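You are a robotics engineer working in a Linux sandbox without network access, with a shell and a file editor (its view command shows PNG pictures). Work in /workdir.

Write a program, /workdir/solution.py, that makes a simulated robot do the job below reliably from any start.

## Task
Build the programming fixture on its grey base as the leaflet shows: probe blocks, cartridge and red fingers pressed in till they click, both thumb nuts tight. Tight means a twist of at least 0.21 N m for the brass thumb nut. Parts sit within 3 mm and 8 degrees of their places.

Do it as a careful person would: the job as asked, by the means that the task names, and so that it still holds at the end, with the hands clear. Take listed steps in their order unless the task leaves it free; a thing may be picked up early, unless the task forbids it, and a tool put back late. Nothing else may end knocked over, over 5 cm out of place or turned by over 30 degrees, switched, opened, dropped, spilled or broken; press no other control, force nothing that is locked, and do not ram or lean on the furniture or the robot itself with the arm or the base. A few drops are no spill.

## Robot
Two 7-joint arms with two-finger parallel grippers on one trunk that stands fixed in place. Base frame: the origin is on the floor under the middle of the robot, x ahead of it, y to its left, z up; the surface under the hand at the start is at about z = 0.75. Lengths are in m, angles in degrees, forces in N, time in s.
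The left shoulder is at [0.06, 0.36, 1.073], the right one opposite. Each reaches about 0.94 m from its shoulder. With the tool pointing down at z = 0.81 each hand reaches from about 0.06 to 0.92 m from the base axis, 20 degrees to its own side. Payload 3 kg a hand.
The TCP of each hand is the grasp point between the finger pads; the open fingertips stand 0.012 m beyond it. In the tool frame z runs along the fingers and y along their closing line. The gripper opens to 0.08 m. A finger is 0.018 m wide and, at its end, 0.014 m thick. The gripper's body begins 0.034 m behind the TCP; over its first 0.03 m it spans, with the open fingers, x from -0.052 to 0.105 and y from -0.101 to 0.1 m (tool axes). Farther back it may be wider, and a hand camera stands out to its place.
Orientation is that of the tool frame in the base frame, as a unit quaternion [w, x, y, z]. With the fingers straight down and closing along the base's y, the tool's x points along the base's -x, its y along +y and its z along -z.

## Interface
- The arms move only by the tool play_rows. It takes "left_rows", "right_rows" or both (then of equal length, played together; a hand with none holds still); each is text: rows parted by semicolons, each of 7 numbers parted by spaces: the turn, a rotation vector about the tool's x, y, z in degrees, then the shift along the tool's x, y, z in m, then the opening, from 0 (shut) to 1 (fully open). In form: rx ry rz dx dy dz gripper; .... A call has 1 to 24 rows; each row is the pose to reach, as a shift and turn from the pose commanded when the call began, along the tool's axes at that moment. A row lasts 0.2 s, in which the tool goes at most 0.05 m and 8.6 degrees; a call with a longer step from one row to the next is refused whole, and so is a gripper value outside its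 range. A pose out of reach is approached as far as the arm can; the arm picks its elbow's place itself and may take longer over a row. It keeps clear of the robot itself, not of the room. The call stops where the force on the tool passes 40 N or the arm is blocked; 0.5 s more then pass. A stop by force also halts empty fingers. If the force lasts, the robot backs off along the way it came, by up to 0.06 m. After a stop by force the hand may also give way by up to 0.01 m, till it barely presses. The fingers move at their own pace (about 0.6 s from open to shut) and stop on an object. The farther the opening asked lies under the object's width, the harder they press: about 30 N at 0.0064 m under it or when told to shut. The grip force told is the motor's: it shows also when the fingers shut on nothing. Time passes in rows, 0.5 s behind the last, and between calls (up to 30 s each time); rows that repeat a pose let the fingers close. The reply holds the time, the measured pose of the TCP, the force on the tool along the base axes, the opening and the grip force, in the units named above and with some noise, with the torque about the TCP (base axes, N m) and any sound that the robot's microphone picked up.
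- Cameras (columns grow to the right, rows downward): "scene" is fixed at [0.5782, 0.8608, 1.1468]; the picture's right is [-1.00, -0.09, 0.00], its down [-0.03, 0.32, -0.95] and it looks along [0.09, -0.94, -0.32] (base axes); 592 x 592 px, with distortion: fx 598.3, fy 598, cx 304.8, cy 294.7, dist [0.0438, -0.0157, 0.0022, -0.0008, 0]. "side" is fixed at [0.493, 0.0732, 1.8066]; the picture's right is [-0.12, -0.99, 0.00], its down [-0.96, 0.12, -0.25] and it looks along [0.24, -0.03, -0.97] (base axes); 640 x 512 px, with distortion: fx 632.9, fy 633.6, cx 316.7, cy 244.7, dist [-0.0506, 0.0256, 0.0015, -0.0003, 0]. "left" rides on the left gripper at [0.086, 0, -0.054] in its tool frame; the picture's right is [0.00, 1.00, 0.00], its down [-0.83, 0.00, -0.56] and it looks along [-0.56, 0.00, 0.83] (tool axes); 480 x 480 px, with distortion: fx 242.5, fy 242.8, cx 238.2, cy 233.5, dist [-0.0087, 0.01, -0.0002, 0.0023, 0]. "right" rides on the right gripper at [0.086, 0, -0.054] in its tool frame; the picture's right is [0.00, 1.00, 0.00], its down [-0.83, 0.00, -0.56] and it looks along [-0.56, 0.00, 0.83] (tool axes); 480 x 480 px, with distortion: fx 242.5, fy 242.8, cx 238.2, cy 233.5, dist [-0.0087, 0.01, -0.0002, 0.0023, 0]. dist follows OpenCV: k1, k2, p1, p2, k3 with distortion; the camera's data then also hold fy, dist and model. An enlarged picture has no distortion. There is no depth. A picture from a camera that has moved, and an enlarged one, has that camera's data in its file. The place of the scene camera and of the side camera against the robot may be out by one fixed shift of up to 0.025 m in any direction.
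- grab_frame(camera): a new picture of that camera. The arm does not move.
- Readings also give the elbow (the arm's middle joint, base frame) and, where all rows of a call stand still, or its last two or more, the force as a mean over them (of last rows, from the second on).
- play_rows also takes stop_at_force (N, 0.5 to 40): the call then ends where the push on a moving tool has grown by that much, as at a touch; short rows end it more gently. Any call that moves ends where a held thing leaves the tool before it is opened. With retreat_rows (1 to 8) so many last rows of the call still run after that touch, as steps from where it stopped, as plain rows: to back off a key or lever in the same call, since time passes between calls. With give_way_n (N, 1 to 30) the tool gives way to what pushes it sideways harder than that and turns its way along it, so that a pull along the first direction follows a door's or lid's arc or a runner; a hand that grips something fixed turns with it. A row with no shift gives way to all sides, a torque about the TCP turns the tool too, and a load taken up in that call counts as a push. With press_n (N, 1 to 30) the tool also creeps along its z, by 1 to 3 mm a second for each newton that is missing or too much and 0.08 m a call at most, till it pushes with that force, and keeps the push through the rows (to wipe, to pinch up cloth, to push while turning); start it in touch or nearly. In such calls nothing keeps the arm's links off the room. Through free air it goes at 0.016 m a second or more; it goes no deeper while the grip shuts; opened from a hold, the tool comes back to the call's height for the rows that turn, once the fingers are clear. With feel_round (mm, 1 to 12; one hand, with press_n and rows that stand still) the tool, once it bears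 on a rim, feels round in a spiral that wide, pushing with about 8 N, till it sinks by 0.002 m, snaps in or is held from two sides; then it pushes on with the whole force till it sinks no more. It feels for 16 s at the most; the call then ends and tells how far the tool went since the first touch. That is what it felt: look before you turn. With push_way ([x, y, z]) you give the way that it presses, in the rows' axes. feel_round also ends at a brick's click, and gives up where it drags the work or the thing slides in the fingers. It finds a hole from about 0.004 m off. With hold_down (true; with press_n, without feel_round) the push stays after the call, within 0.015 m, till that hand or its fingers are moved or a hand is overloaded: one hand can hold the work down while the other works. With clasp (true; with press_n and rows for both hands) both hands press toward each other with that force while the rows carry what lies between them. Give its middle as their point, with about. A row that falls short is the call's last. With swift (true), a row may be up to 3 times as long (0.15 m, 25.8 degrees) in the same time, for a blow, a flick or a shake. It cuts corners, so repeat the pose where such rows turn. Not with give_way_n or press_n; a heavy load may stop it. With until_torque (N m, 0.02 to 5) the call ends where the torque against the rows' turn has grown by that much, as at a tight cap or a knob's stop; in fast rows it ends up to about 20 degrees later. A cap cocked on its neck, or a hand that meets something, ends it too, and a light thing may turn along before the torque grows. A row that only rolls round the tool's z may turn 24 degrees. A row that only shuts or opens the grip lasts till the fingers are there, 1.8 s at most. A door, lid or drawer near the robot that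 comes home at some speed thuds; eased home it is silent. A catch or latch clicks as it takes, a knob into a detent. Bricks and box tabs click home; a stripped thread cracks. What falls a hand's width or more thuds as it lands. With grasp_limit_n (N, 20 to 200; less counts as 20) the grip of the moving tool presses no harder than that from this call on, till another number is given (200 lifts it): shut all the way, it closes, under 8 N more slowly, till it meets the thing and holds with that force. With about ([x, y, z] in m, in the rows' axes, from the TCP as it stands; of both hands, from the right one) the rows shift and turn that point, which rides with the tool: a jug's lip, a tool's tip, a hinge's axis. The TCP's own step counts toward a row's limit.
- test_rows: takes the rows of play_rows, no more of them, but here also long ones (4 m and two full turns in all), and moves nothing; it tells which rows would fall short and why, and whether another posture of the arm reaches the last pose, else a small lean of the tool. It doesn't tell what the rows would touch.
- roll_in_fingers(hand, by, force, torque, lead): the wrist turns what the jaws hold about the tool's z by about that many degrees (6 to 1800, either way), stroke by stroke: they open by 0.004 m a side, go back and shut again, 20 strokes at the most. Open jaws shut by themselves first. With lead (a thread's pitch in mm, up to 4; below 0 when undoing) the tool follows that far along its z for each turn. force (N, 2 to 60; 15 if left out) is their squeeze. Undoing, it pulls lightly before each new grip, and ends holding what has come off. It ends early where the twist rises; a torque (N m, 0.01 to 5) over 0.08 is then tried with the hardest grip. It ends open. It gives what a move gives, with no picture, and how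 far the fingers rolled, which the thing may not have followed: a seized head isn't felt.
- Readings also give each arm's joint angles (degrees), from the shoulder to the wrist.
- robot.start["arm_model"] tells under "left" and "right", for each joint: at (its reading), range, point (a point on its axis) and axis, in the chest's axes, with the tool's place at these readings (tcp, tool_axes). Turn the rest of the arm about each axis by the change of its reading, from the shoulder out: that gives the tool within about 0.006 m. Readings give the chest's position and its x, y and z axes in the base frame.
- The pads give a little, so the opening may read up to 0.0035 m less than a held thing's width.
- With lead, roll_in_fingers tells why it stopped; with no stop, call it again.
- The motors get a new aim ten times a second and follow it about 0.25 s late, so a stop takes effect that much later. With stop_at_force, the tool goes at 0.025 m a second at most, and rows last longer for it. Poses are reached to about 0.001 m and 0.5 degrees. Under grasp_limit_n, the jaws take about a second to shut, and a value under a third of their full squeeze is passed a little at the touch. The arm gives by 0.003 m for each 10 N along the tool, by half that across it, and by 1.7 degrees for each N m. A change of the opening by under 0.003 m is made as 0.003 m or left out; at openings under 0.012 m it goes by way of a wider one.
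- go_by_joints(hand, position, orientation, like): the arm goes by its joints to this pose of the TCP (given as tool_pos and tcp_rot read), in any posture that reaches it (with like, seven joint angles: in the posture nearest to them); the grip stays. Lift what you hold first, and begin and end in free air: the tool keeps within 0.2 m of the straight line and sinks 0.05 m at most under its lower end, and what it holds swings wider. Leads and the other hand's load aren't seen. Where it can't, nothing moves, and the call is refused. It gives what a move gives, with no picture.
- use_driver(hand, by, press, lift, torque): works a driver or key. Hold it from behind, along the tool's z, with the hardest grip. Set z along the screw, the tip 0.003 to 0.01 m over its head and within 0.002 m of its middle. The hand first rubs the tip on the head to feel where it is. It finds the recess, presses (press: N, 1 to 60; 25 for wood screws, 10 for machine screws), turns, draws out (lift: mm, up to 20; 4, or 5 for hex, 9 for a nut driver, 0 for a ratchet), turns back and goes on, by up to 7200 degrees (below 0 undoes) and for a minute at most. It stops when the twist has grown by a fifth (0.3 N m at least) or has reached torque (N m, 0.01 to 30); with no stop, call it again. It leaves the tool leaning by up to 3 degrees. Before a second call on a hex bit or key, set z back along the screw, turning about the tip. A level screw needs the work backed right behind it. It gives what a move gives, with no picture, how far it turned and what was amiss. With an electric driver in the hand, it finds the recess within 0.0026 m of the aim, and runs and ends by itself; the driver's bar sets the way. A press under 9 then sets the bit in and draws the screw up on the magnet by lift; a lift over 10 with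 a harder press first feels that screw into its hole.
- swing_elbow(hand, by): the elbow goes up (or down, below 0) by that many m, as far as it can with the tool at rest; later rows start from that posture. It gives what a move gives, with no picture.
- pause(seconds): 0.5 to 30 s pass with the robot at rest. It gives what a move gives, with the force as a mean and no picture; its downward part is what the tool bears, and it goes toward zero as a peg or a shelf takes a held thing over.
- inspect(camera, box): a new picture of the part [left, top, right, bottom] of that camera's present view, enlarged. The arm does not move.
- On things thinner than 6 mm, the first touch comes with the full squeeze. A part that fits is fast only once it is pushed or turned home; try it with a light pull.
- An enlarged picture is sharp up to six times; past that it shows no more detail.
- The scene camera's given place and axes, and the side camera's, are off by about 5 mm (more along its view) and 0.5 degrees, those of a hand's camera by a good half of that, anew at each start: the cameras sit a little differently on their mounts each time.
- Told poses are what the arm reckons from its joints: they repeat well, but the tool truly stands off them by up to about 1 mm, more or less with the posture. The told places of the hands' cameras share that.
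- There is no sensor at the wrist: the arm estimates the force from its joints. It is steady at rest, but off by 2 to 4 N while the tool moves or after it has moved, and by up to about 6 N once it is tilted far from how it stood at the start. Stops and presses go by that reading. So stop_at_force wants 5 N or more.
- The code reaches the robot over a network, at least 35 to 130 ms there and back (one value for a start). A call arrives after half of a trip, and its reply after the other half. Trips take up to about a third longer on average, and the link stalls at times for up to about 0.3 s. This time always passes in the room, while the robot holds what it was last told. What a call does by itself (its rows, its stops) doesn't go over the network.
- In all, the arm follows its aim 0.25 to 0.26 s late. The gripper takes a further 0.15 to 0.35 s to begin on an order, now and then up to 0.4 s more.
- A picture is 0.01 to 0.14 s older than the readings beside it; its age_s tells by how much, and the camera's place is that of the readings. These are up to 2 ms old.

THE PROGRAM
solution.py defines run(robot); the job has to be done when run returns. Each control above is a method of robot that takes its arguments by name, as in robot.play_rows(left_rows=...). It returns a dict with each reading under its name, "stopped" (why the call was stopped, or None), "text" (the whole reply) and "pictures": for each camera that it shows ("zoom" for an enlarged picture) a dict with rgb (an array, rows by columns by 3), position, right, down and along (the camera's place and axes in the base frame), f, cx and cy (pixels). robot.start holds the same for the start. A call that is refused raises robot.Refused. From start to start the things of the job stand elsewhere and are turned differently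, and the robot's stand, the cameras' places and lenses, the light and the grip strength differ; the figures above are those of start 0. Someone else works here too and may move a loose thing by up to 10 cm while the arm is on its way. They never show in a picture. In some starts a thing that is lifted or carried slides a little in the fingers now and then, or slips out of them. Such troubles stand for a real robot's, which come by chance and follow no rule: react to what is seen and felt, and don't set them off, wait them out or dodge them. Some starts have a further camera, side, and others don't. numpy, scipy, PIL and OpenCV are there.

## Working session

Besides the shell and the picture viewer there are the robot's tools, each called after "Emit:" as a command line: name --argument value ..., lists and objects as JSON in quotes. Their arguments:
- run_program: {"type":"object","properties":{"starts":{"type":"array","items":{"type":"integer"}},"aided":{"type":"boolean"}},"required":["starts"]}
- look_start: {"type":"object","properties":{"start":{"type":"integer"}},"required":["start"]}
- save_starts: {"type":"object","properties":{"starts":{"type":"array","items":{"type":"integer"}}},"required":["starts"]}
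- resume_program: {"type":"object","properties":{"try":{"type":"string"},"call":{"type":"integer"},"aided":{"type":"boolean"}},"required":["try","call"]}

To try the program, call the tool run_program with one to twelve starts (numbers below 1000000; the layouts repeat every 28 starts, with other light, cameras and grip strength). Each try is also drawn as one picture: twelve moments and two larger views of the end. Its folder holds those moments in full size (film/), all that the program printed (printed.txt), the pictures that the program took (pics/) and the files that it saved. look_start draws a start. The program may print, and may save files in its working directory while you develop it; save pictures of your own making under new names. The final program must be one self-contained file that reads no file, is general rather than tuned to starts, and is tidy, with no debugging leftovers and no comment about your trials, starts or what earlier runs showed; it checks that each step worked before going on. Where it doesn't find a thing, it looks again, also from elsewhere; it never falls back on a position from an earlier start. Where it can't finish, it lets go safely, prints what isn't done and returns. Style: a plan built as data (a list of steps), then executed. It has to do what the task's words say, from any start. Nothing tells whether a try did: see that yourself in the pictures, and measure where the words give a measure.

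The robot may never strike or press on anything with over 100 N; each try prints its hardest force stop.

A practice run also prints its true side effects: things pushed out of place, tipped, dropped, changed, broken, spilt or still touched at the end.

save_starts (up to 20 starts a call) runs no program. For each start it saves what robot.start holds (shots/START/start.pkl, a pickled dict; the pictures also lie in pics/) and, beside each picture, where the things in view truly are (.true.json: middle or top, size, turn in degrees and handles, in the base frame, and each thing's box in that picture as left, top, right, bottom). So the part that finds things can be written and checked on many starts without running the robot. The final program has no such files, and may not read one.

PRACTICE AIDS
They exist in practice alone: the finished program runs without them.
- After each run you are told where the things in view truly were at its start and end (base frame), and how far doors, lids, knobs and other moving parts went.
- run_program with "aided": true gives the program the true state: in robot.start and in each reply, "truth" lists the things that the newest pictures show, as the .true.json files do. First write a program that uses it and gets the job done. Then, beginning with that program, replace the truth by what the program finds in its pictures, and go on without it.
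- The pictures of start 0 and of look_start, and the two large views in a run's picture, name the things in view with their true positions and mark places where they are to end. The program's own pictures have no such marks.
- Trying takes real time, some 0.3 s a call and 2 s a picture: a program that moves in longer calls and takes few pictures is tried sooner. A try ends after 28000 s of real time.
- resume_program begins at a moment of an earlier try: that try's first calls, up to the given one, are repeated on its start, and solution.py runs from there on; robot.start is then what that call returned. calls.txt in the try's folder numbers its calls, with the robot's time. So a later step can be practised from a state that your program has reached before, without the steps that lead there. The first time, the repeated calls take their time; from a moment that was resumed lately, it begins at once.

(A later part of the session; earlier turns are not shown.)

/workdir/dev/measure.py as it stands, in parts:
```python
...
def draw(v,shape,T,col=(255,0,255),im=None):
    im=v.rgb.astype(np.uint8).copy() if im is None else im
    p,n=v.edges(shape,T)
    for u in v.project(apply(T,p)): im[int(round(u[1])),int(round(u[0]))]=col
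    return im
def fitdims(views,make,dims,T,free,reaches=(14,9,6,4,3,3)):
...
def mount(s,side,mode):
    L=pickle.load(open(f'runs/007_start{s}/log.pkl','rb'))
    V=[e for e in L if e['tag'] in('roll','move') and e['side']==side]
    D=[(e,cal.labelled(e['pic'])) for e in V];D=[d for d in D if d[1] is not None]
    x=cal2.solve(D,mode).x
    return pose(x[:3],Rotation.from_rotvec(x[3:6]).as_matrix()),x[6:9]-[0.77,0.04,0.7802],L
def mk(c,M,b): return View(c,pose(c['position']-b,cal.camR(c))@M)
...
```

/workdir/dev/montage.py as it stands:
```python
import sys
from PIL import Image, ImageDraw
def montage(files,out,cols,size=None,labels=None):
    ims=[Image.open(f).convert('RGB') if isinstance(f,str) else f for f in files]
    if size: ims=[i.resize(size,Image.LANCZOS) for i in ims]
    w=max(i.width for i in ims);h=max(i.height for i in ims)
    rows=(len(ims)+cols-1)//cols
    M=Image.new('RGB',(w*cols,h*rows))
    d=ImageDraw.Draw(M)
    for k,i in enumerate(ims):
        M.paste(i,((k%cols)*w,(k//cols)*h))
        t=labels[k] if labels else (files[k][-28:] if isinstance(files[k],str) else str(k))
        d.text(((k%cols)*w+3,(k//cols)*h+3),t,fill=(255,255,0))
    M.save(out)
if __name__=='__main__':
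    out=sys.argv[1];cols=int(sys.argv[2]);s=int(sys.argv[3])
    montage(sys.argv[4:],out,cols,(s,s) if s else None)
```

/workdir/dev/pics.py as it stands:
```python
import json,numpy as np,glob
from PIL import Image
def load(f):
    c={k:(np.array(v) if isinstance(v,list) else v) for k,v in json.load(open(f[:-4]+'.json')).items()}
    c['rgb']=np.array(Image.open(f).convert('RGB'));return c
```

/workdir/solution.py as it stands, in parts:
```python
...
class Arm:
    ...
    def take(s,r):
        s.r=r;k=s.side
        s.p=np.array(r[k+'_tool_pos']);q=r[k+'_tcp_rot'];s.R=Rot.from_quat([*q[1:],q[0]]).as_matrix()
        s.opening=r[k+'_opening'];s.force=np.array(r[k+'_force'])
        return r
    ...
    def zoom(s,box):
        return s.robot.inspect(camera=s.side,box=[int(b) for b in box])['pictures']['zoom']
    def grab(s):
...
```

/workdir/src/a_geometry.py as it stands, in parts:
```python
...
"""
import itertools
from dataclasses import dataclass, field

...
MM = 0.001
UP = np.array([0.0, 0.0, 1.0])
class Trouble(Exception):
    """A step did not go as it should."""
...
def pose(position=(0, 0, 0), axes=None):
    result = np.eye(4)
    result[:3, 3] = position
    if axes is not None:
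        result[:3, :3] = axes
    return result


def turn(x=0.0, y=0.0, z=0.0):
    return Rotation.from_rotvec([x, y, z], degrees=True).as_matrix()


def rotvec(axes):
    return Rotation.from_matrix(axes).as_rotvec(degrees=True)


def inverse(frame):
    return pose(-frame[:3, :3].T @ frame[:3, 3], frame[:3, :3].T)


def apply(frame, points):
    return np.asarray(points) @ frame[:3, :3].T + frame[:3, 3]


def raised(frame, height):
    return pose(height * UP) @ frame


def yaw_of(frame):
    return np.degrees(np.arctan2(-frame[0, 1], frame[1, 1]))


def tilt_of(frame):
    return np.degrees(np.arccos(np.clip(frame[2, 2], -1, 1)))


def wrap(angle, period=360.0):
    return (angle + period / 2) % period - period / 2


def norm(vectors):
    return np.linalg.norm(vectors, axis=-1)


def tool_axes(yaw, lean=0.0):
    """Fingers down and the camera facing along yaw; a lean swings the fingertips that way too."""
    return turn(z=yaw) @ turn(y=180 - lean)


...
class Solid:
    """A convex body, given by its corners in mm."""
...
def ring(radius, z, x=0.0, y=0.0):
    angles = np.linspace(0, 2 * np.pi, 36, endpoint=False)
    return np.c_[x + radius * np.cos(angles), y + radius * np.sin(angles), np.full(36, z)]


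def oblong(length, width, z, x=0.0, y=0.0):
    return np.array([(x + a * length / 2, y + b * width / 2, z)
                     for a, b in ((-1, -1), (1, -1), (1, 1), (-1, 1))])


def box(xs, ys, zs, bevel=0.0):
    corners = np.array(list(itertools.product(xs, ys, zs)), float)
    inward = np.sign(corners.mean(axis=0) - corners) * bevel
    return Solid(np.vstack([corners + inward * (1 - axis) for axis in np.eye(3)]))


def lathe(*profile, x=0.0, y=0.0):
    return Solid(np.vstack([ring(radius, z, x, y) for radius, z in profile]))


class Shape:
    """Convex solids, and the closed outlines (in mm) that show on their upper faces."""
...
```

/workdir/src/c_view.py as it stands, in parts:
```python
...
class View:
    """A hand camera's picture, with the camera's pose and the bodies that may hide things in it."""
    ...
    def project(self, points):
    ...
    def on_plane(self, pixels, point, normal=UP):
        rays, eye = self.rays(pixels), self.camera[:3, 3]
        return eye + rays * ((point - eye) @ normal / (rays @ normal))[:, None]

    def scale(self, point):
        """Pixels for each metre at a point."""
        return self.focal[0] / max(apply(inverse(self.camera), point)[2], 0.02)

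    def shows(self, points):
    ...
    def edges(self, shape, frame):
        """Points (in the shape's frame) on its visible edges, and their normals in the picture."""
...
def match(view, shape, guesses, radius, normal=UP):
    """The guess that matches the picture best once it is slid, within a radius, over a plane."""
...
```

```bash
cd /workdir; cat > dev/measure2.py <<'E'
import sys; sys.path.insert(0,'dev')
from measure import *
Solid.surface=lambda s,k:np.zeros((1,3))
MR,bR,L=mount(0,'right','cam');ML,bL,_=mount(0,'left','cam')
log=pickle.load(open('runs/009_start0/log.pkl','rb'));ims=[]
def go(name,make,dims,p,yaws,free,show=1,M=(MR,bR),rad=0.02):
    views=[mk(c,*M) for c in log[name]]
    T=match(views[0],make(*dims),[pose(p,turn(z=y)) for y in yaws],rad)
    d,T,q=fitdims(views,make,dims,T,list(free)+[1]*(len(dims)+4-len(free)),(20,14,9,6,4,3,3))
    print(name,d.round(2),(T[:3,3]*1e3).round(2),round(yaw_of(T),2),round(q,2),flush=True)
    for v in views[:show]: ims.append(Image.fromarray(draw(v,make(*d),T)))
blk=lambda l,w,h,b:Shape([box((-l/2,l/2),(-w/2,w/2),(0,h),b)])
go('block',blk,[36,22,16,1],[0.62,-0.1275,0.75],[-121],[1,1,1,1],2)
go('cart',blk,[44,16,28,1],[0.615,-0.325,0.75],range(-150,-30,4),[1,1,1,1],2)
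nut=lambda r,z0,h,b,rt:Shape([lathe((r,z0),(r,h))],[ring(b,h),ring(rt,h)])
go('nut',nut,[13.7,3,14.5,4.4,13.5],[0.6175,-0.253,0.75],[0],[1,1,0,0],2)
rack=lambda l,w,l2,w2:Shape([box((-l/2,l/2),(-w/2,w/2),(3,30)),box((-l2/2,l2/2),(-w2/2,w2/2),(0,3))],[oblong(l,w,30)])
go('rack',rack,[250,40,250,64],[0.821,-0.272,0.75],[-100],[1,1,0,1],2)
b2=lambda l,w,h:Shape([box((-l/2,l/2),(-w/2,w/2),(0,h),1)])
go('base',b2,[210,140,30],[0.77,0.04,0.75],[-90],[1,1,0,1,1,1,0])
tr=lambda l,w,rx,y0,y1:Shape([box((-l/2,l/2),(-w/2,w/2),(0,4))]+[box((s*rx-4,s*rx+4),(y0,y1),(4,16)) for s in(-1,1)])
go('tray',tr,[216,280,60,-120,60],[0.74,0.302,0.75],[-85],[1,1,0,1],1,(ML,bL))
ims+=[Image.fromarray(log[k]['rgb']) for k in('wideR','wideL')]
montage(ims,'dev/m.png',4,(400,400))
E
python3 dev/measure2.py
```

```text
block [35.67 21.82 16.06  0.9 ] [ 620.05 -127.58  750.19] -120.64 0.82
cart [43.1  14.52 29.74  0.18] [ 614.91 -325.91  750.03] -121.1 0.84
nut [13.36  4.78 14.92  4.28 13.37] [ 617.67 -253.32  750.  ] -0.0 0.59
rack [243.21  43.6  243.47  69.24] [ 821.06 -271.81  750.  ] -99.55 0.97
base [208.39 138.43  30.  ] [769.64  39.88 750.  ] -90.04 0.97
tray [ 219.17  283.95   56.16 -115.6    47.46] [744.58 302.55 750.  ] -85.1 0.94
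```

View /workdir/dev/m.png

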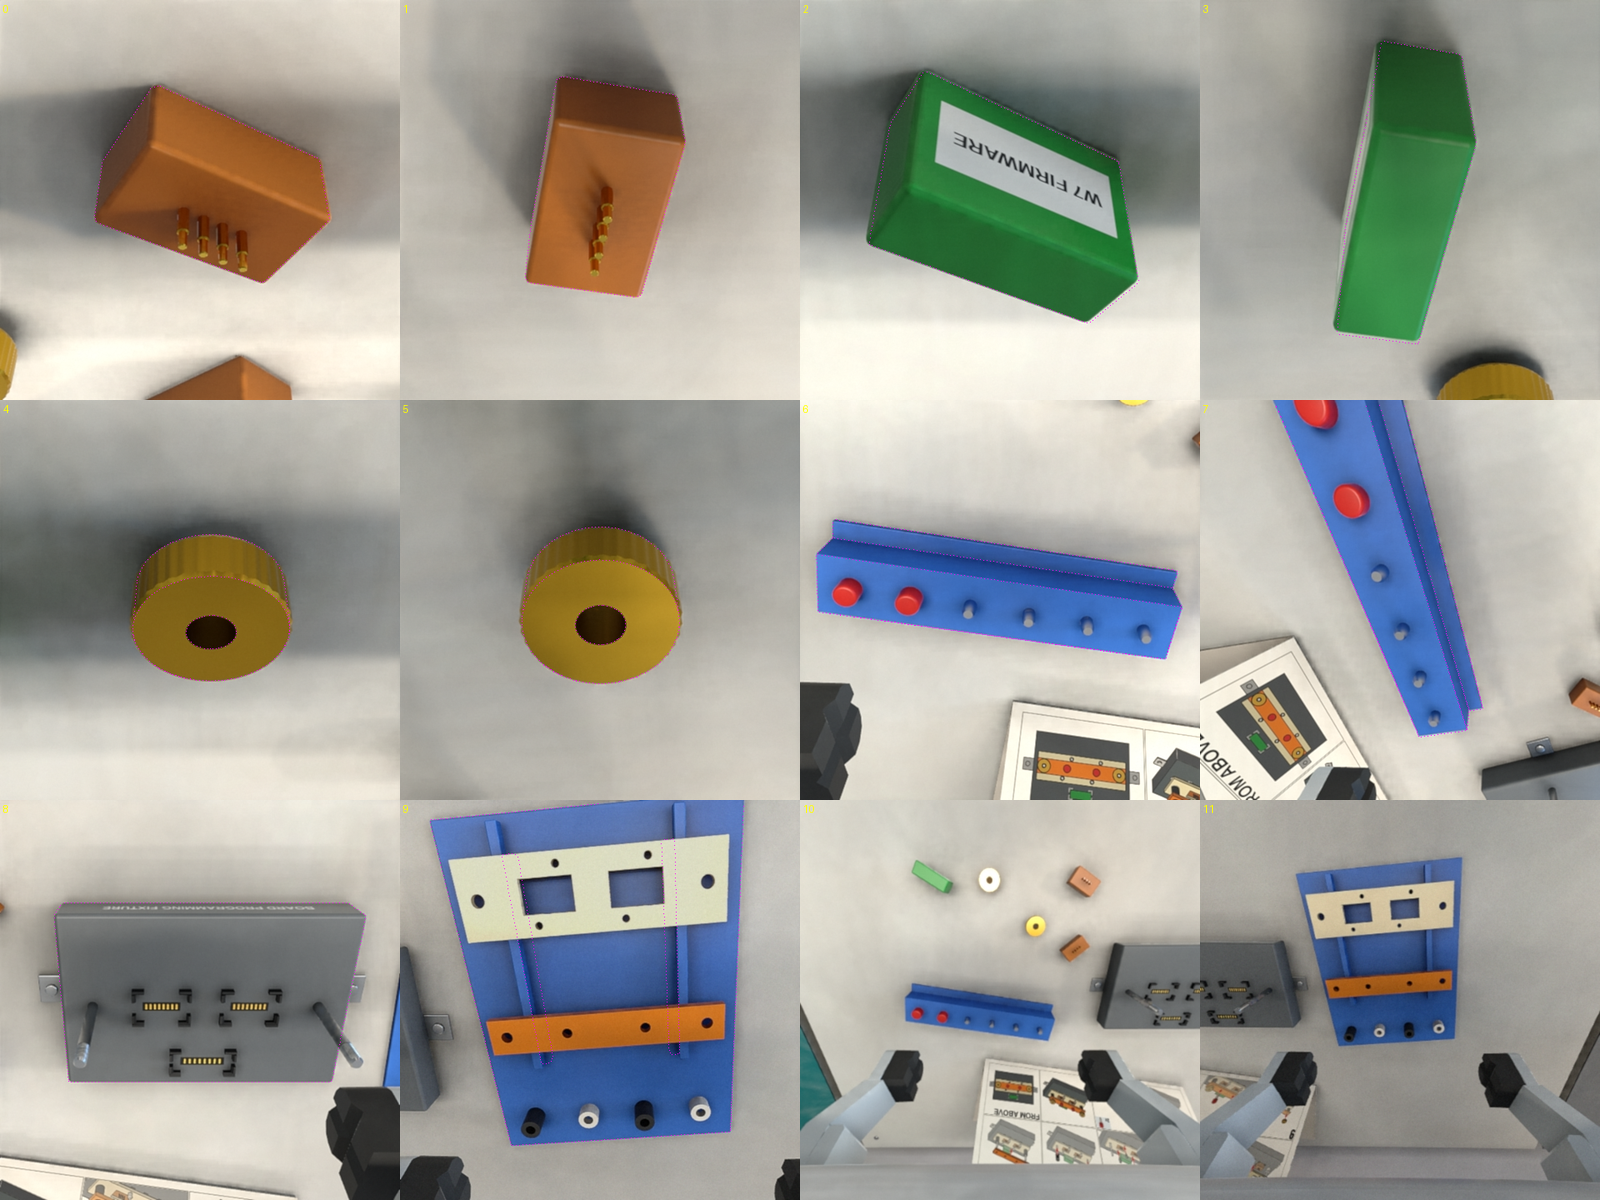

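```bash
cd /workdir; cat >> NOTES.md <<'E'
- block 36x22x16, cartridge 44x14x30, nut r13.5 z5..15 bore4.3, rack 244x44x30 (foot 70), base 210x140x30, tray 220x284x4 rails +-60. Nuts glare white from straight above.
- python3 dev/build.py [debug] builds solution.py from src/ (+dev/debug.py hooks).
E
cat > src/b_parts.py <<'E'
# ---------------------------------------------------------------- the parts and the plan

@dataclass(eq=False)
class Kind:
    """A kind of thing. Its frame lies under its middle, with x along its length. Sizes in mm."""
    name: str
    shape: Shape
    colour: tuple = None     # ranges of hue, saturation and brightness against the table's
    count: int = 1
    period: float = 0        # the turn after which it looks the same; 0 for round things
    widths: tuple = ()       # between the fingers: across it and, if that is possible, along it
    offsets: tuple = (0,)    # where along it the fingers may take it
    fingertips: float = 0    # how high on it the fingertips stay
    shank: float = 0         # how much of it hangs in a hole


def sleeve_shape(height):
    return Shape([lathe((9, 0), (9, height))], [ring(9, height), ring(4.5, height)])


POSTS = (-82, 82)
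STATIONS = (-32, 32)
PIN_HOLES = ((-23, 20), (41, 20), (-41, -20), (23, -20))
RACK_HOLES = (-100, -60, -20, 20, 60, 100)
STRIPS = ((-32, 0, 3.154), (32, 0, 3.154), (0, 48, 3.839))
CONTACTS = MM * np.array([(x + (k - 3.5) * pitch, y, 30.2) for x, y, pitch in STRIPS for k in range(8)])
BLUE = ((200, 235), (0.4, 1), (0.35, 2))

BASE = Kind("grey base", Shape(
    [box((-105, 105), (-70, 70), (0, 30), 2)]
    + [lathe((4, 30), (4, 97), (3, 98.3), x=x) for x in POSTS],
    [ring(3, 98.3, x) for x in POSTS]), ((-60, 300), (0, 0.3), (0.05, 0.7)), period=180)
TRAY = Kind("blue tray", Shape(
    [box((-110, 110), (-142, 142), (0, 4))] + [box((x - 4, x + 4), (-135, 50), (4, 16)) for x in (-60, 60)]),
    BLUE, period=360)
RACK = Kind("blue rack", Shape(
    [box((-122, 122), (-22, 22), (3, 30)), box((-122, 122), (-35, 35), (0, 3))], [oblong(244, 44, 30)]),
    BLUE, period=180)
BLOCK = Kind("probe block", Shape([box((-18, 18), (-11, 11), (0, 16), 1.15)]),
             ((15, 33), (0.4, 1), (0.25, 1.4)), 2, 180, (22, 36), fingertips=7)
CARTRIDGE = Kind("cartridge", Shape([box((-22, 22), (-7, 7), (0, 30), 1.15)]),
                 ((100, 155), (0.25, 1), (0.2, 2)), 1, 180, (14, 44), fingertips=17)
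WHITE_SLEEVE = Kind("white sleeve", sleeve_shape(14), None, 2, 0, (18,), fingertips=3.5)
BLACK_SLEEVE = Kind("black sleeve", sleeve_shape(24), ((-60, 300), (0, 1), (0, 0.33)), 2, 0, (18,), fingertips=11)
PLATE = Kind("nest plate", Shape(
    [box((-96, 96), (-28, 28), (0, 6), 0.15)],
    [oblong(191.7, 55.8, 6)] + [ring(4.75, 6, x) for x in POSTS] + [oblong(38.2, 24.2, 6, x) for x in STATIONS]
    + [ring(2.76, 6, x, y) for x, y in PIN_HOLES]),
    ((25, 75), (0.1, 0.35), (0.85, 2)), 1, 180, (56,), (-42, -38, 0, 38, 42), fingertips=-5)
BAR = Kind("pressure bar", Shape(
    [box((-96, 96), (-15, 15), (0, 8))],
    [oblong(192, 30, 8)] + [ring(4.7, 8, x) for x in POSTS] + [ring(4.27, 8, x) for x in STATIONS]),
    ((18, 38), (0.5, 1), (0.5, 2)), 1, 180, (30,), (-30, -15, 0, 15, 30), fingertips=-4)
PIN = Kind("locating pin", Shape(
    [lathe((4.5, 8), (4.5, 16.3), (3, 20)), lathe((1.7, 0), (2.5, 1), (2.5, 8))], [ring(3, 20)]),
    None, 4, 0, (9,), fingertips=9.3, shank=8)
NUT = Kind("thumb nut", Shape(
    [lathe((13.5, 5), (13.5, 15)), lathe((7, 0), (7, 5))], [ring(13.5, 15), ring(4.3, 15)]),
    ((35, 58), (0.3, 1), (0.25, 2)), 2, 0, (28,), fingertips=3.5)
FINGER = Kind("red finger", Shape(
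    [lathe((7.1, 25), (8, 25.9), (8, 36.1), (7.1, 37)), lathe((1.5, 0), (4, 5), (4, 25))]),
    ((-20, 12), (0.45, 1), (0.25, 2)), 2, 0, (16,), fingertips=26.5, shank=25)
KINDS = (BASE, TRAY, RACK, PLATE, BAR, BLOCK, CARTRIDGE, NUT, FINGER, BLACK_SLEEVE, WHITE_SLEEVE, PIN)


@dataclass(eq=False)
class Step:
    """One part to fit. Sizes in mm."""
    kind: Kind
    onto: Kind
    place: tuple     # in the frame of what it goes onto
    travel: float    # how far above its place it first meets the fixture
    finish: str      # press, slide (down a post), seat or screw


PLAN = (
    [Step(BLOCK, BASE, (x, 0, 30), 6, "press") for x in STATIONS]
    + [Step(CARTRIDGE, BASE, (0, 48, 30), 6, "press")]
    + [Step(WHITE_SLEEVE, BASE, (x, 0, 30), 68.3, "slide") for x in POSTS]
    + [Step(PLATE, BASE, (0, 0, 44), 54.3, "seat")]
    + [Step(PIN, PLATE, (x, y, -2), 8, "seat") for x, y in PIN_HOLES]
    + [Step(BLACK_SLEEVE, BASE, (x, 0, 50), 48.3, "slide") for x in POSTS]
    + [Step(BAR, BASE, (0, 0, 74), 24.3, "seat")]
    + [Step(NUT, BASE, (x, 0, 82), 16.3, "screw") for x in POSTS]
    + [Step(FINGER, BAR, (x, 0, -17), 25, "press") for x in STATIONS]
)


@dataclass(eq=False)
class Thing:
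    kind: Kind
    frame: np.ndarray
    step: Step = None    # the step that fitted it

    @property
    def middle(self):
        return apply(self.frame, self.kind.shape.middle)


E
cat > src/d_arm.py <<'E'
# ---------------------------------------------------------------- an arm

FULL_OPENING = 0.08
HAND = [
    Solid([(a * x, b * y, z) for x, y, z in ((19, 93, -34), (22, 101, -42), (30, 102, -100))
           for a in (-1, 1) for b in (-1, 1)]),
    box((-52, -26), (-18, 18), (-85, -43)),
    Solid([(x, y, z) for x, z in ((75, -60), (96, -45), (112, -68), (91, -83)) for y in (-15, 15)]),
    Solid([(x, y, z) for x, z in ((28, -86), (80, -64), (86, -76), (33, -98)) for y in (-8, 8)]),
    box((-48, 48), (-48, 48), (-210, -100)),
]


def fingers(opening):
    solids = []
    for side in (-1, 1):
        inner = side * opening / MM / 2
        solids.append(box((-9, 9), (inner, inner + side * 14), (-6, 12)))
        solids.append(Solid([(a * x, inner + side * y, z) for a in (-1, 1) for x, y, z in (
            (9, 8, -6), (9, 15, -6), (11, 27, -24), (11, 27, -34), (11, 12, -34))]))
    return solids


def camera_axes(picture):
    return Rotation.from_matrix(np.c_[picture["right"], picture["down"], picture["along"]]).as_matrix()


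class Arm:
    def __init__(self, robot, side):
        self.robot, self.side = robot, side
        self.outward = 1 if side == "left" else -1
        start = robot.start
        chest = pose(start["chest position"], np.transpose(start["chest axes"]))
        self.shoulder = apply(chest, (0.06, 0.36 * self.outward, 0))
        self.mount = pose((0.0862, 0, -0.054), turn(y=-34.23) @ turn(z=90))
        self.correction = np.eye(4)    # from the camera's told pose to its true one
        self.base = None               # where this arm's own readings put the grey base
        self.load = self.held = None   # the thing in the fingers, and its pose in the tool frame
        self.read(start)
        self.grip = min(self.opening / FULL_OPENING, 1.0)

    def read(self, reply):
        w, *vector = reply[f"{self.side}_tcp_rot"]
        self.tool = pose(reply[f"{self.side}_tool_pos"], Rotation.from_quat([*vector, w]).as_matrix())
        self.opening = reply[f"{self.side}_opening"]
        self.force = np.array(reply[f"{self.side}_force"])
        return reply

    def bearing(self, position):
        return np.degrees(np.arctan2(*(position - self.shoulder)[1::-1]))

    def split(self, tool):
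        """A tool pose's swing from upright, and its yaw within the wrist's range."""
        axis = np.cross(-UP, tool[:3, 2])
        swing = axis * np.degrees(np.arctan2(norm(axis), -tool[2, 2])) / max(norm(axis), 1e-9)
        centre = self.bearing(tool[:3, 3]) - 40 * self.outward
        return swing, centre + wrap(yaw_of(turn(*swing).T @ tool[:3, :3]) - centre)

    def slack(self, tool):
        """How much farther the arm could stretch at a pose; below 0 where it cannot take it."""
        along = tool[:3, 2]
        span = tool[:3, 3] - 0.207 * along - self.shoulder
        across = span - (span @ along) * along
        twist = np.degrees(np.arctan2(-across @ tool[:3, 1], -across @ tool[:3, 0]))
        if abs(wrap(twist + 40 * self.outward)) > 145:
            return -1.0
        return 0.7194 - np.hypot(norm(across) - 0.088, span @ along)

    def play(self, rows, **options):
        text = ";".join(" ".join(f"{value:.5f}" for value in (*rotvec(row[:3, :3]), *row[:3, 3], self.grip))
                        for row in rows)
        return self.read(self.robot.play_rows(**{f"{self.side}_rows": text}, **options))

    def glide(self, goal, stride=0.035, **options):
        """Goes straight to a pose. Returns why it stopped early, if it did."""
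        origin = self.tool
        (swing0, yaw0), (swing1, yaw1) = self.split(origin), self.split(goal)
        start, end = np.r_[origin[:3, 3], swing0, yaw0], np.r_[goal[:3, 3], swing1, yaw1]
        count = int(max(norm(end[:3] - start[:3]) / stride, (abs(yaw1 - yaw0) + norm(swing1 - swing0)) / 8)) + 1
        path = [pose(way[:3], turn(*way[3:6]) @ tool_axes(way[6])) for way in np.linspace(start, end, count + 1)]
        for first in range(1, count + 1, 20):
            back = inverse(path[first - 1])
            stopped = self.play([back @ frame for frame in path[first:first + 20]], **options)["stopped"]
            if stopped:
                return stopped
        return None

    def move(self, goal, stride=0.035, **options):
        stopped = self.glide(goal, stride, **options)
        if stopped:
            raise Trouble(f"the {self.side} arm stopped: {stopped}")

    def settle(self, goal, points=((0, 0, 0),), tolerance=0.3 * MM):
        """Nudges the tool, against the joints' friction, till points that ride with it are in place."""
        for attempt in range(10):
            errors = apply(goal, points) - apply(self.tool, points)
            twist = rotvec(goal[:3, :3] @ self.tool[:3, :3].T)
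            if norm(errors * [1, 1, 0.5]).max() < tolerance * (1 + attempt / 8) and norm(twist) < 0.6:
                return
            gain = 0.9 if norm(errors).max() > 1.5 * MM else 0.55
            if len(points) == 1 and norm(twist) < 0.45:
                twist = np.zeros(3)
            about = pose(apply(self.tool, points).mean(axis=0))
            nudge = pose(gain * errors.mean(axis=0), turn(*gain * twist))
            self.move(about @ nudge @ inverse(about) @ self.tool)

    def set_opening(self, opening, **options):
        self.grip = min(opening / FULL_OPENING, 1.0)
        return self.play([np.eye(4)] * 3, **options)

    def view(self, picture):
        self.tool[:3, :3] = camera_axes(picture) @ self.mount[:3, :3].T
        blockers = [(self.tool.copy(), fingers(self.opening) + HAND[:1], 0.4 * MM)]
        return View(picture, self.tool @ self.mount @ self.correction, blockers)

    def look(self):
        return self.view(self.robot.grab_frame(camera=self.side)["pictures"][self.side])

    def look_at(self, points, margin):
        """An enlarged view of the points, with a margin round them."""
        lens = View(self.robot.start["pictures"][self.side], self.tool @ self.mount @ self.correction)
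        pixels = lens.project(np.reshape(points, (-1, 3))).clip(0, lens.size)
        low, high = pixels.min(axis=0), pixels.max(axis=0)
        half = (high - low).max() / 2 + margin * lens.scale(np.reshape(points, (-1, 3)).mean(axis=0))
        half = int(np.clip(half, 40, lens.size.min() / 2 - 4))
        u, v = ((low + high) / 2).clip(half, lens.size - half).astype(int).tolist()
        reply = self.robot.inspect(camera=self.side, box=[u - half, v - half, u + half, v + half])
        return self.view(reply["pictures"]["zoom"])


E
cat > src/e_scene.py <<'E'
# ---------------------------------------------------------------- what stands where

WORK_AREA = np.array([(0.46, -0.62), (0.98, 0.62)])
ON_PLANE = (0.01, 0.01, 10, 10, 10, 0.01)
NEAR_PLANE = (0.05, 0.05, 10, 5, 5, 0.6)


def in_work_area(points):
    return ((points[..., :2] > WORK_AREA[0]) & (points[..., :2] < WORK_AREA[1])).all(axis=-1)


def colour_mask(rgb, white, colour):
    hsv = cv2.cvtColor((rgb / white).astype(np.float32), cv2.COLOR_RGB2HSV)
    hsv[..., 0] = wrap(hsv[..., 0] - 120) + 120
    low, high = np.transpose(colour)
    return ((hsv >= low) & (hsv <= high)).all(axis=-1)


def silhouette(view, thing):
    mask = np.zeros(view.rgb.shape[:2], np.uint8)
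    for solid in thing.kind.shape.solids:
        pixels = view.project(apply(thing.frame, solid.corners)).round().astype(np.int32)
        cv2.fillConvexPoly(mask, cv2.convexHull(pixels), 1)
    return mask > 0


def contact_pixels(view, height):
    """The 24 gold contacts in the order of CONTACTS, or None unless all of them show."""
    gold = ndimage.gaussian_filter(view.rgb[..., 0] - view.rgb[..., 2], 0.6)
    gold -= np.median(gold)
    labels, count = ndimage.label(gold > np.maximum(35, 0.55 * ndimage.maximum_filter(gold, 9)))
    areas = np.bincount(labels.ravel())
    kept = [label for label in range(1, count + 1) if 8 < areas[label] < 500]
    if len(kept) < 24:
        return None
    pixels = np.array(ndimage.center_of_mass(gold.clip(min=0), ndimage.maximum_filter(labels, 3), kept))[:, ::-1]
    points = view.on_plane(pixels, height * UP)
    linked = np.linalg.matrix_power(norm(points[:, None] - points) < 5.5 * MM, 16)
    strips = [np.flatnonzero(row) for row in np.unique(linked, axis=0) if row.sum() == 8]
    if len(strips) != 3:
        return None
    strips.sort(key=lambda strip: norm(np.ptp(points[strip], axis=0)))
    along = points @ np.cross(points[strips[2]].mean(axis=0) - points[np.ravel(strips)].mean(axis=0), UP)
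    order = [group[np.argsort(along[group])] for group in (np.ravel(strips[:2]), strips[2])]
    return pixels[np.concatenate(order)]


def solve_camera(sightings, table):
    """A camera's mounting error and the base's pose, from views of the contacts."""
    view, pixels = sightings[0]
    seen = view.on_plane(pixels, (table + CONTACTS[0, 2]) * UP)
    heading = np.degrees(np.arctan2(*(seen[15] - seen[0])[1::-1]))

    def unpack(values):
        return pose(values[:3] * MM, turn(*values[3:6])), pose(values[6:9] * MM, turn(z=values[9]))

    def misses(values):
        correction, base = unpack(values)
        result = [values[:6] / (3, 3, 3, 0.3, 0.3, 0.3)]
        for view, pixels in sightings:
            local = apply(inverse(view.camera @ correction) @ base, CONTACTS)
            result.append((view.centre + view.focal * local[:, :2] / local[:, 2:] - pixels).ravel() / 2)
        return np.concatenate(result)

    solution = least_squares(misses, np.r_[np.zeros(6), seen[:16, :2].mean(axis=0) / MM, table / MM, heading])
    return *unpack(solution.x), 2 * solution.fun[6:].std()


class Scene:
    """The things found so far."""

    def __init__(self):
        self.table = 0.75
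        self.things = []

    def all(self, kind):
        return [thing for thing in self.things if thing.kind is kind]

    def missing(self, kinds=KINDS):
        return [kind for kind in kinds if len(self.all(kind)) < kind.count]

    def forget(self, thing):
        self.things = [other for other in self.things if other is not thing]

    def cloud(self, without=None):
        return np.vstack([np.zeros((0, 3))] + [apply(thing.frame, thing.kind.shape.cloud)
                                               for thing in self.things if thing is not without])

    def look_at(self, arm, thing, margin, points=None):
        """An enlarged view of a thing that knows what else is in the way."""
        view = arm.look_at(apply(thing.frame, thing.kind.shape.corners) if points is None else points, margin)
        if arm.load:
            arm.load.frame = arm.tool @ arm.held
        view.blockers += [(other.frame, other.kind.shape.solids, (0.5 if other is arm.load else -0.7) * MM)
                          for other in self.things if other is not thing
                          and norm(other.middle - thing.middle) < 0.06 + other.kind.shape.size.max() / 2
                          + thing.kind.shape.size.max() / 2]
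        return view

    def floor_under(self, kind, point):
        """The height at which a thing of this kind would stand at a point."""
        if kind.widths:
            for thing in self.all(RACK) + self.all(BASE) + self.all(TRAY):
                top = thing.kind.shape.solids[0].corners.max(axis=0)
                if (abs(apply(inverse(thing.frame), point)[:2]) < top[:2]).all():
                    on_rails = thing.kind is TRAY and kind in (PLATE, BAR)
                    return self.table + (TRAY.shape.size[2] if on_rails else top[2])
        return self.table

    def white(self, view):
        """The table's colour in a wide view."""
        pixels = np.mgrid[0:view.size[0]:8, 0:int(0.6 * view.size[1]):8].reshape(2, -1).T
        pixels = pixels[in_work_area(view.on_plane(pixels.astype(float), self.table * UP))]
        colours = view.rgb[pixels[:, 1], pixels[:, 0]]
        return np.median(colours[colours.min(axis=1) >= np.median(colours.min(axis=1))], axis=0)

    def spots(self, view, white, kind):
        """Places in a wide view where a thing of this kind may be, the likeliest first."""
        if kind.colour:
            mask = colour_mask(view.rgb, white, kind.colour)
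            if not kind.widths:
                mask = ndimage.binary_fill_holes(ndimage.binary_opening(mask, iterations=kind is BASE and 3 or 1))
        else:
            blue = colour_mask(view.rgb, white, BLUE)
            mask = ndimage.binary_closing(blue, iterations=10) & ~blue
        for thing in self.things:
            if thing.kind.widths or not kind.widths:
                mask &= ~ndimage.binary_dilation(silhouette(view, thing), iterations=2)
        groups = ndimage.binary_closing(mask, iterations=25) | mask if kind is TRAY else mask
        labels, count = ndimage.label(groups)
        found = []
        for label in np.flatnonzero(np.bincount(labels.ravel())[1:] >= 8) + 1:
            pixels = np.argwhere(labels == label)[:, ::-1].astype(float)
            lift = kind.shape.solids[0].corners[:, 2].mean() - kind.shank * MM
            point = view.on_plane(pixels.mean(axis=0), (self.table + 0.03 + lift) * UP)[0]
            point = view.on_plane(pixels, (self.floor_under(kind, point) + lift) * UP)
            point = np.r_[cv2.minAreaRect(point[:, :2].astype(np.float32))[0], point[0, 2]]
            corners = point + kind.shape.solids[0].corners - kind.shape.solids[0].corners.mean(axis=0)
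            ratio = len(pixels) / cv2.contourArea(cv2.convexHull(view.project(corners).astype(np.float32)))
            if 0.25 < ratio < 2.2 and in_work_area(point) and view.shows(point[None])[0]:
                found.append((abs(np.log(ratio)), point - (lift + kind.shank * MM) * UP))
        places = [point for _, point in sorted(found, key=lambda entry: entry[0])][:kind.count + 3]
        if kind is PIN:
            holes = [apply(rack.frame, MM * np.array((x, 0, 30 - kind.shank)))
                     for rack in self.all(RACK) for x in RACK_HOLES]
            places = [hole for hole in holes if view.shows(hole[None])[0]]
        return places

    def taken(self, kind, point):
        return kind.widths and any(thing.kind.widths and thing.kind.shape.size.max() < 0.1
                                   and norm((thing.middle - point)[:2]) < 0.012 for thing in self.things)

    def survey(self, arm, kinds=KINDS):
        """Looks for the things that are still missing, from where the arm is."""
        wide = arm.look()
        white = self.white(wide)
        for kind in self.missing(kinds):
            for point in self.spots(wide, white, kind):
                if not self.missing([kind]) or self.taken(kind, point):
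                    continue
                thing = Thing(kind, pose(point, turn(z=-90)))
                size = kind.shape.size.max()
                view = self.look_at(arm, thing, 0.01 + size / 8)
                yaws = np.arange(0, max(kind.period, 1), 2 if size > 0.1 else 6) - 90 - kind.period / 2
                guess = match(view, kind.shape, [pose(point, turn(z=yaw)) for yaw in yaws], 0.008 + size / 10)
                thing.frame, share = fit([view], kind.shape, guess, ON_PLANE, reaches=(9, 6, 4, 3))
                if share > 0.5:
                    self.things.append(thing)

    def measure(self, arm, thing, radius, earlier=()):
        """Measures a thing anew from close by. Returns the views used, or None if it isn't there."""
        view = self.look_at(arm, thing, radius + 2 * MM)
        shape = thing.kind.shape
        frame, share = fit([view], shape, match(view, shape, [thing.frame], radius), ON_PLANE)
        if share < 0.4:
            return None
        if earlier and norm(frame[:3, 3] - thing.frame[:3, 3]) < 3 * MM:
            frame, share = fit([*earlier, view], shape, frame, NEAR_PLANE, reaches=(14, 9, 6, 4, 3))
        thing.frame = frame
        return [*earlier, view]


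E
cat > src/f_grips.py <<'E'
# ---------------------------------------------------------------- choosing grips

SPARE = 7 * MM    # how much wider than a part the fingers open


@dataclass
class Transfer:
    """One arm's way to take a thing and set it down elsewhere."""
    cost: float
    arm: Arm
    grasp: np.ndarray    # the tool's pose in the thing's frame
    width: float
    goal: np.ndarray     # the thing's pose at the end


def clearance(tool, opening, cloud, table):
    """The least distance from the hand to the points, the table and the leaflet behind the work."""
    fingertips = apply(tool, fingers_at(opening)[0].corners)[:, 2].min()
    local = apply(inverse(tool), cloud)
    beside = local[(cloud[:, 2] > fingertips - 0.8 * MM) & (norm(local) < 0.07)]
    corners = apply(tool, HAND_CORNERS)
    above = local[cloud[:, 2] > corners[:, 2].min() - 0.012]
    behind = max(tool[0, 3] + 0.04, 0.85) - (corners[:, 0] - 0.6 * (corners[:, 2] - table)).max()
    gaps = [solid.distance(beside) + 2 * MM for solid in fingers_at(opening)]
    gaps += [solid.distance(above) for solid in HAND]
    return np.concatenate([*gaps, [behind, corners[:, 2].min() - table]]).min()


def pose_cost(arm, tool, width, cloud, table):
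    """How awkward a tool pose is; infinite where it is out of reach or hits something."""
    slack = arm.slack(tool)
    if slack < 6 * MM:
        return np.inf
    gap = clearance(tool, width + SPARE, cloud, table)
    if gap < 3 * MM:
        return np.inf
    twist = arm.split(tool)[1] - arm.bearing(tool[:3, 3])
    return (max(25 - slack / MM, 0) / 9) ** 2 + (max(10 - gap / MM, 0) / 3) ** 2 + (twist / 90) ** 2


def grasp_pose(kind, yaw, lean, offset):
    """The tool's pose in an upright part's frame, with the pads' lower halves on its axis."""
    axes = tool_axes(yaw, lean)
    position = offset * MM * np.array([1.0, 0, 0]) - 7 * MM * axes[:, 2]
    position[2] = MM * (kind.fingertips - 12 * axes[2, 2] + 8 * abs(axes[2, 0]))
    return pose(position, axes)


def best_transfer(arm, kind, start, goal, cloud, table, upright=False, height=0.0):
    """The least awkward transfer between two poses, let go at a height over the second."""
    clouds = [cloud[norm(cloud[:, :2] - frame[:2, 3]) < 0.14 + max(kind.offsets) * MM] for frame in (start, goal)]
    best = Transfer(np.inf, arm, None, 0.0, goal)
    if kind.period:
        sides = [([yaw + 90 * index], width * MM) for index, width in enumerate(kind.widths) for yaw in (0, 180)]
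    else:
        sides = [(range(0, 360, 10), kind.widths[0] * MM)]
    for lean in [0] if upright else sorted(range(-32, 33, 4), key=abs):
        for (yaws, width), offset in itertools.product(sides, kind.offsets):
            cost = (lean / 16) ** 2 + (offset / 40) ** 2
            if cost > best.cost:
                continue
            grasps = [grasp_pose(kind, yaw, lean, offset) for yaw in yaws]
            taking = [pose_cost(arm, start @ grasp, width, clouds[0], table) for grasp in grasps]
            if cost + min(taking) > best.cost:
                continue
            setting = [pose_cost(arm, raised(goal @ grasp, height), width, clouds[1], table) for grasp in grasps]
            cost += min(taking) + min(setting)
            if cost < best.cost:
                grasp = grasps[np.argmin(taking)]
                best = Transfer(cost, arm, grasp, width, goal @ grasps[np.argmin(setting)] @ inverse(grasp))
    return best


E
python3 - <<'E'
import re
p='/workdir/src/d_arm.py';s=open(p).read()
s=s.replace("]\n\n\ndef fingers(opening):","]\nHAND_CORNERS = np.vstack([solid.corners for solid in HAND])\n\n\n@functools.cache\ndef fingers_at(opening):").replace("fingers(self.opening)","fingers_at(self.opening)")
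open(p,'w').write(s)
p='/workdir/src/a_geometry.py';s=open(p).read()
s=s.replace("import itertools\nfrom dataclasses import dataclass, field","import functools\nimport itertools\nfrom dataclasses import dataclass")
open(p,'w').write(s)
E
cat > src/g_job.py <<'E'
# ---------------------------------------------------------------- the job

LOOKOUTS = (("right", 0.68, -0.16, 1.0, 0, -5), ("left", 0.70, 0.32, 1.0, 0, -8), ("right", 0.60, -0.28, 0.96, 0, 5),
            ("left", 0.60, 0.10, 1.0, 0, 0), ("right", 0.72, -0.30, 0.96, 50, 0), ("left", 0.72, 0.38, 0.96, -50, 0))


class Job:
    def __init__(self, robot):
        self.robot = robot
        self.arms = {side: Arm(robot, side) for side in ("right", "left")}
        self.scene = Scene()
        self.busy = None

    # ---- moving about

    def park(self, arm):
        self.travel(arm, pose(arm.shoulder + (0.38, 0.10 * arm.outward, -0.07), tool_axes(0)))

    def use(self, arm):
        """Gives an arm the table to itself."""
        if self.busy not in (None, arm):
            self.park(self.busy)
        self.busy = arm
        return arm

    def travel(self, arm, goal):
        """Goes to a pose by a level way that passes over everything."""
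        start = arm.tool
        cloud = self.scene.cloud(arm.load)
        line = np.linspace(start[:2, 3], goal[:2, 3], 20)
        aside = norm(cloud[:, None, :2] - line).min(axis=1)
        hanging = [(fingers_at(FULL_OPENING)[0].corners, 0.06), (HAND_CORNERS, 0.13)]
        if arm.load:
            corners = apply(arm.held, arm.load.kind.shape.corners)
            hanging.append((corners, norm(corners).max() + 0.015))
        level = max(cloud[aside < radius, 2].max(initial=self.scene.table) - (corners @ end[2, :3]).min() + 0.012
                    for corners, radius in hanging for end in (start, goal))
        if start[2, 3] < level - 3 * MM:
            arm.move(raised(start, level - start[2, 3]), 0.02)
        arm.move(raised(goal, max(level - goal[2, 3], 0)))
        if goal[2, 3] < level:
            arm.move(goal, 0.015)

    # ---- looking

    def search(self, kinds):
        for side, x, y, z, yaw, lean in LOOKOUTS:
            if not self.scene.missing(kinds):
                return
            arm = self.use(self.arms[side])
            arm.grip = 1.0
            self.travel(arm, pose((x, y, z), tool_axes(yaw, lean)))
            self.scene.survey(arm, kinds)

    def calibrate(self, arm):
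        """Finds how the hand's camera truly sits, and the base, from all round the gold contacts."""
        base = self.scene.all(BASE)[0]
        contacts = apply(base.frame, np.vstack([CONTACTS, CONTACTS * (1, -1, 1)]))
        sightings = []
        for roll, lean, distance in ((70, 18, 0.13), (20, 18, 0.13), (-30, 18, 0.13), (-80, 18, 0.13),
                                     (-130, 18, 0.13), (-50, 14, 0.2), (0, 33, 0.17), (0, 12, 0.11)):
            axes = tool_axes(arm.bearing(base.middle), lean)
            arm.move(pose(contacts.mean(axis=0) - distance * axes[:, 2], axes @ turn(z=-roll * arm.outward)))
            arm.read(self.robot.pause(seconds=0.5))
            view = arm.look_at(contacts, 0.015)
            pixels = contact_pixels(view, contacts[0, 2])
            if pixels is not None:
                sightings.append((view, pixels))
                contacts = view.on_plane(pixels, contacts[0])
        if len(sightings) < 5:
            raise Trouble("the base's contacts are not to be seen")
        correction, arm.base, scatter = solve_camera(sightings, self.scene.table)
        if scatter > 1.5:
            raise Trouble("the views of the base disagree")
        arm.correction = arm.correction @ correction
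        base.frame, self.scene.table = arm.base, arm.base[2, 3]

    def prepare(self):
        for arm in self.arms.values():
            self.park(arm)
        self.search([BASE])
        if self.scene.missing([BASE]):
            raise Trouble("the grey base is not to be found")
        for arm in self.arms.values():
            self.calibrate(self.use(arm))
        self.search(KINDS)

    def seat(self, step, arm=None):
        holder = arm.base if arm and step.onto is BASE else self.scene.all(step.onto)[0].frame
        return holder @ pose(np.array(step.place) * MM)

    def check_load(self, arm):
        """Measures how the part lies in the fingers."""
        thing = arm.load
        if arm.opening < min(thing.kind.widths) * MM - 5 * MM:
            arm.load = None
            self.scene.forget(thing)
            raise Trouble(f"the {thing.kind.name} slipped out of the fingers")
        thing.frame = arm.tool @ arm.held
        view = self.scene.look_at(arm, thing, 8 * MM)
        frame, share = fit([view], thing.kind.shape, thing.frame, (0.5, 5, 0.5, 2, 0.5, 2), pivot=arm.tool)
        frame, share = fit([view], thing.kind.shape, frame, (0.5, 3, 0.5, 0.05, 0.5, 2), thing.frame, arm.tool)
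        arm.held = inverse(arm.tool) @ frame

    # ---- taking and setting down

    def pick(self, thing, transfer):
        arm, kind = self.use(transfer.arm), thing.kind
        arm.grip = (transfer.width + SPARE) / FULL_OPENING
        over = kind.shape.size[2] - kind.fingertips * MM
        self.travel(arm, raised(thing.frame @ transfer.grasp, over + 0.035))
        views = []
        for height in (over + 4 * MM, 1 * MM, 0):
            arm.read(self.robot.pause(seconds=0.5))
            views = self.scene.measure(arm, thing, 5 * MM if not views else 2 * MM, views)
            if not views:
                self.scene.forget(thing)
                raise Trouble(f"the {kind.name} is no longer where it was")
            if height:
                arm.move(raised(thing.frame @ transfer.grasp, height), 5 * MM, stop_at_force=9)
        arm.settle(thing.frame @ transfer.grasp)
        arm.set_opening(0, grasp_limit_n=60)
        if abs(arm.opening - transfer.width + MM) > 3 * MM:
            arm.set_opening(transfer.width + SPARE)
            raise Trouble(f"the fingers missed the {kind.name}")
        arm.load, arm.held = thing, inverse(arm.tool) @ thing.frame
        self.check_load(arm)
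        arm.move(raised(arm.tool, (kind.shank + 8) * MM), 4 * MM)
        self.check_load(arm)

    def line_up(self, arm, goal, height):
        """Brings the part in the hand to a height over its goal."""
        reach = arm.load.kind.shape.size[0] / 2 if arm.load.kind.period else 0
        ends = apply(arm.held, np.unique([(-reach, 0, 0), (reach, 0, 0)], axis=0))
        arm.settle(raised(goal, height) @ inverse(arm.held), ends, 0.2 * MM + reach / 500)

    def height_over(self, arm, goal):
        return (arm.tool @ arm.held)[2, 3] - goal[2, 3]

    def release(self, arm):
        thing = arm.load
        thing.frame = arm.tool @ arm.held
        arm.set_opening(arm.opening + SPARE)
        arm.load = None
        arm.move(raised(arm.tool, 0.045), 0.01)

    def set_down(self, arm, goal):
        self.travel(arm, raised(goal, 0.012) @ inverse(arm.held))
        self.check_load(arm)
        self.line_up(arm, goal, 3 * MM)
        arm.glide(raised(arm.tool, -3.5 * MM), MM, stop_at_force=6)
        thing = arm.load
        self.release(arm)
        thing.frame = goal

    def aim(self, arm, step, goal):
        """The step's place as the arm sees it from close by, turned as the goal is for round parts."""
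        if step.onto is not BASE:
            holder = self.scene.all(step.onto)[0]
            view = self.scene.look_at(arm, holder, 0.03, self.seat(step)[:3, 3] + step.travel * MM * UP)
            frame, share = fit([view], holder.kind.shape, holder.frame, (0.05, 0.05, 0.3, 1, 1, 0.5))
            if share > 0.5:
                holder.frame = frame
        seat = self.seat(step, arm)
        return seat if step.kind.period else pose(seat[:3, 3], goal[:3, :3])

    def insert(self, arm, step, goal):
        thing, travel = arm.load, step.travel * MM
        self.travel(arm, raised(goal, travel + 0.012) @ inverse(arm.held))
        arm.read(self.robot.pause(seconds=0.5))
        self.check_load(arm)
        goal = self.aim(arm, step, goal)
        self.line_up(arm, goal, travel + 2 * MM)
        end = self.release_height(step)
        stopped = arm.glide(raised(arm.tool, -min(7 * MM, travel)), MM, stop_at_force=7)
        if not stopped:
            stopped = arm.glide(raised(arm.tool, end - 0.7 * MM - self.height_over(arm, goal)), 2 * MM, stop_at_force=7)
        print("   height", self.height_over(arm, goal) / MM, stopped, arm.force)
        if step.finish == "press":
            reply = arm.play([np.eye(4)] * 10, press_n=28, push_way=(-arm.tool[2, :3]).tolist())
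            print("   pressed", self.height_over(arm, goal) / MM, arm.force)
        if step.finish == "screw":
            for _ in range(4):
                reply = arm.read(self.robot.roll_in_fingers(hand=arm.side, by=1800, force=20, torque=0.3, lead=1.25))
                print("   rolled", self.height_over(arm, goal) / MM, arm.force)
                if self.height_over(arm, goal) < MM:
                    break
            arm.opening -= SPARE
        self.release(arm)
        thing.frame, thing.step = goal, step
        arm.read(self.robot.pause(seconds=0.5))
        if not self.scene.measure(arm, thing, 2 * MM):
            print("   not seen in its place")

    def release_height(self, step):
        """Sleeves are let go before the post meets the palm, and slide the rest of the way."""
        return max(step.travel - step.kind.fingertips - 36, 0) * MM if step.finish == "slide" else 0.0

    def route(self, step):
        """The loose part and the transfers, by way of the table if need be, that suit a step best."""
        scene, options = self.scene, []
        loose = [thing for thing in scene.all(step.kind) if not thing.step]
        if not loose:
            raise Trouble(f"no {step.kind.name} is to be found")
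        last = dict(upright=step.finish == "screw", height=self.release_height(step))
        for thing in loose:
            cloud = scene.cloud(thing)
            options += [(thing, [best_transfer(arm, step.kind, thing.frame, self.seat(step, arm), cloud, scene.table, **last)])
                        for arm in self.arms.values()]
            if not step.kind.shank and step.kind.shape.size.max() < 0.1:
                base = scene.all(BASE)[0].frame
                spots = [base @ pose((x, y, 0)) for x in np.arange(-0.04, 0.11, 0.02) for y in (-0.13, -0.15, -0.17)]
                spot = max(spots, key=lambda spot: norm(cloud[:, :2] - spot[:2, 3]).min())
                for giver, taker in itertools.permutations(self.arms.values()):
                    options.append((thing, [
                        best_transfer(giver, step.kind, thing.frame, spot, cloud, scene.table),
                        best_transfer(taker, step.kind, spot, self.seat(step, taker), cloud, scene.table, **last)]))
        thing, transfers = min(options, key=lambda option: sum(transfer.cost + 3 for transfer in option[1]))
        if any(np.isinf(transfer.cost) for transfer in transfers):
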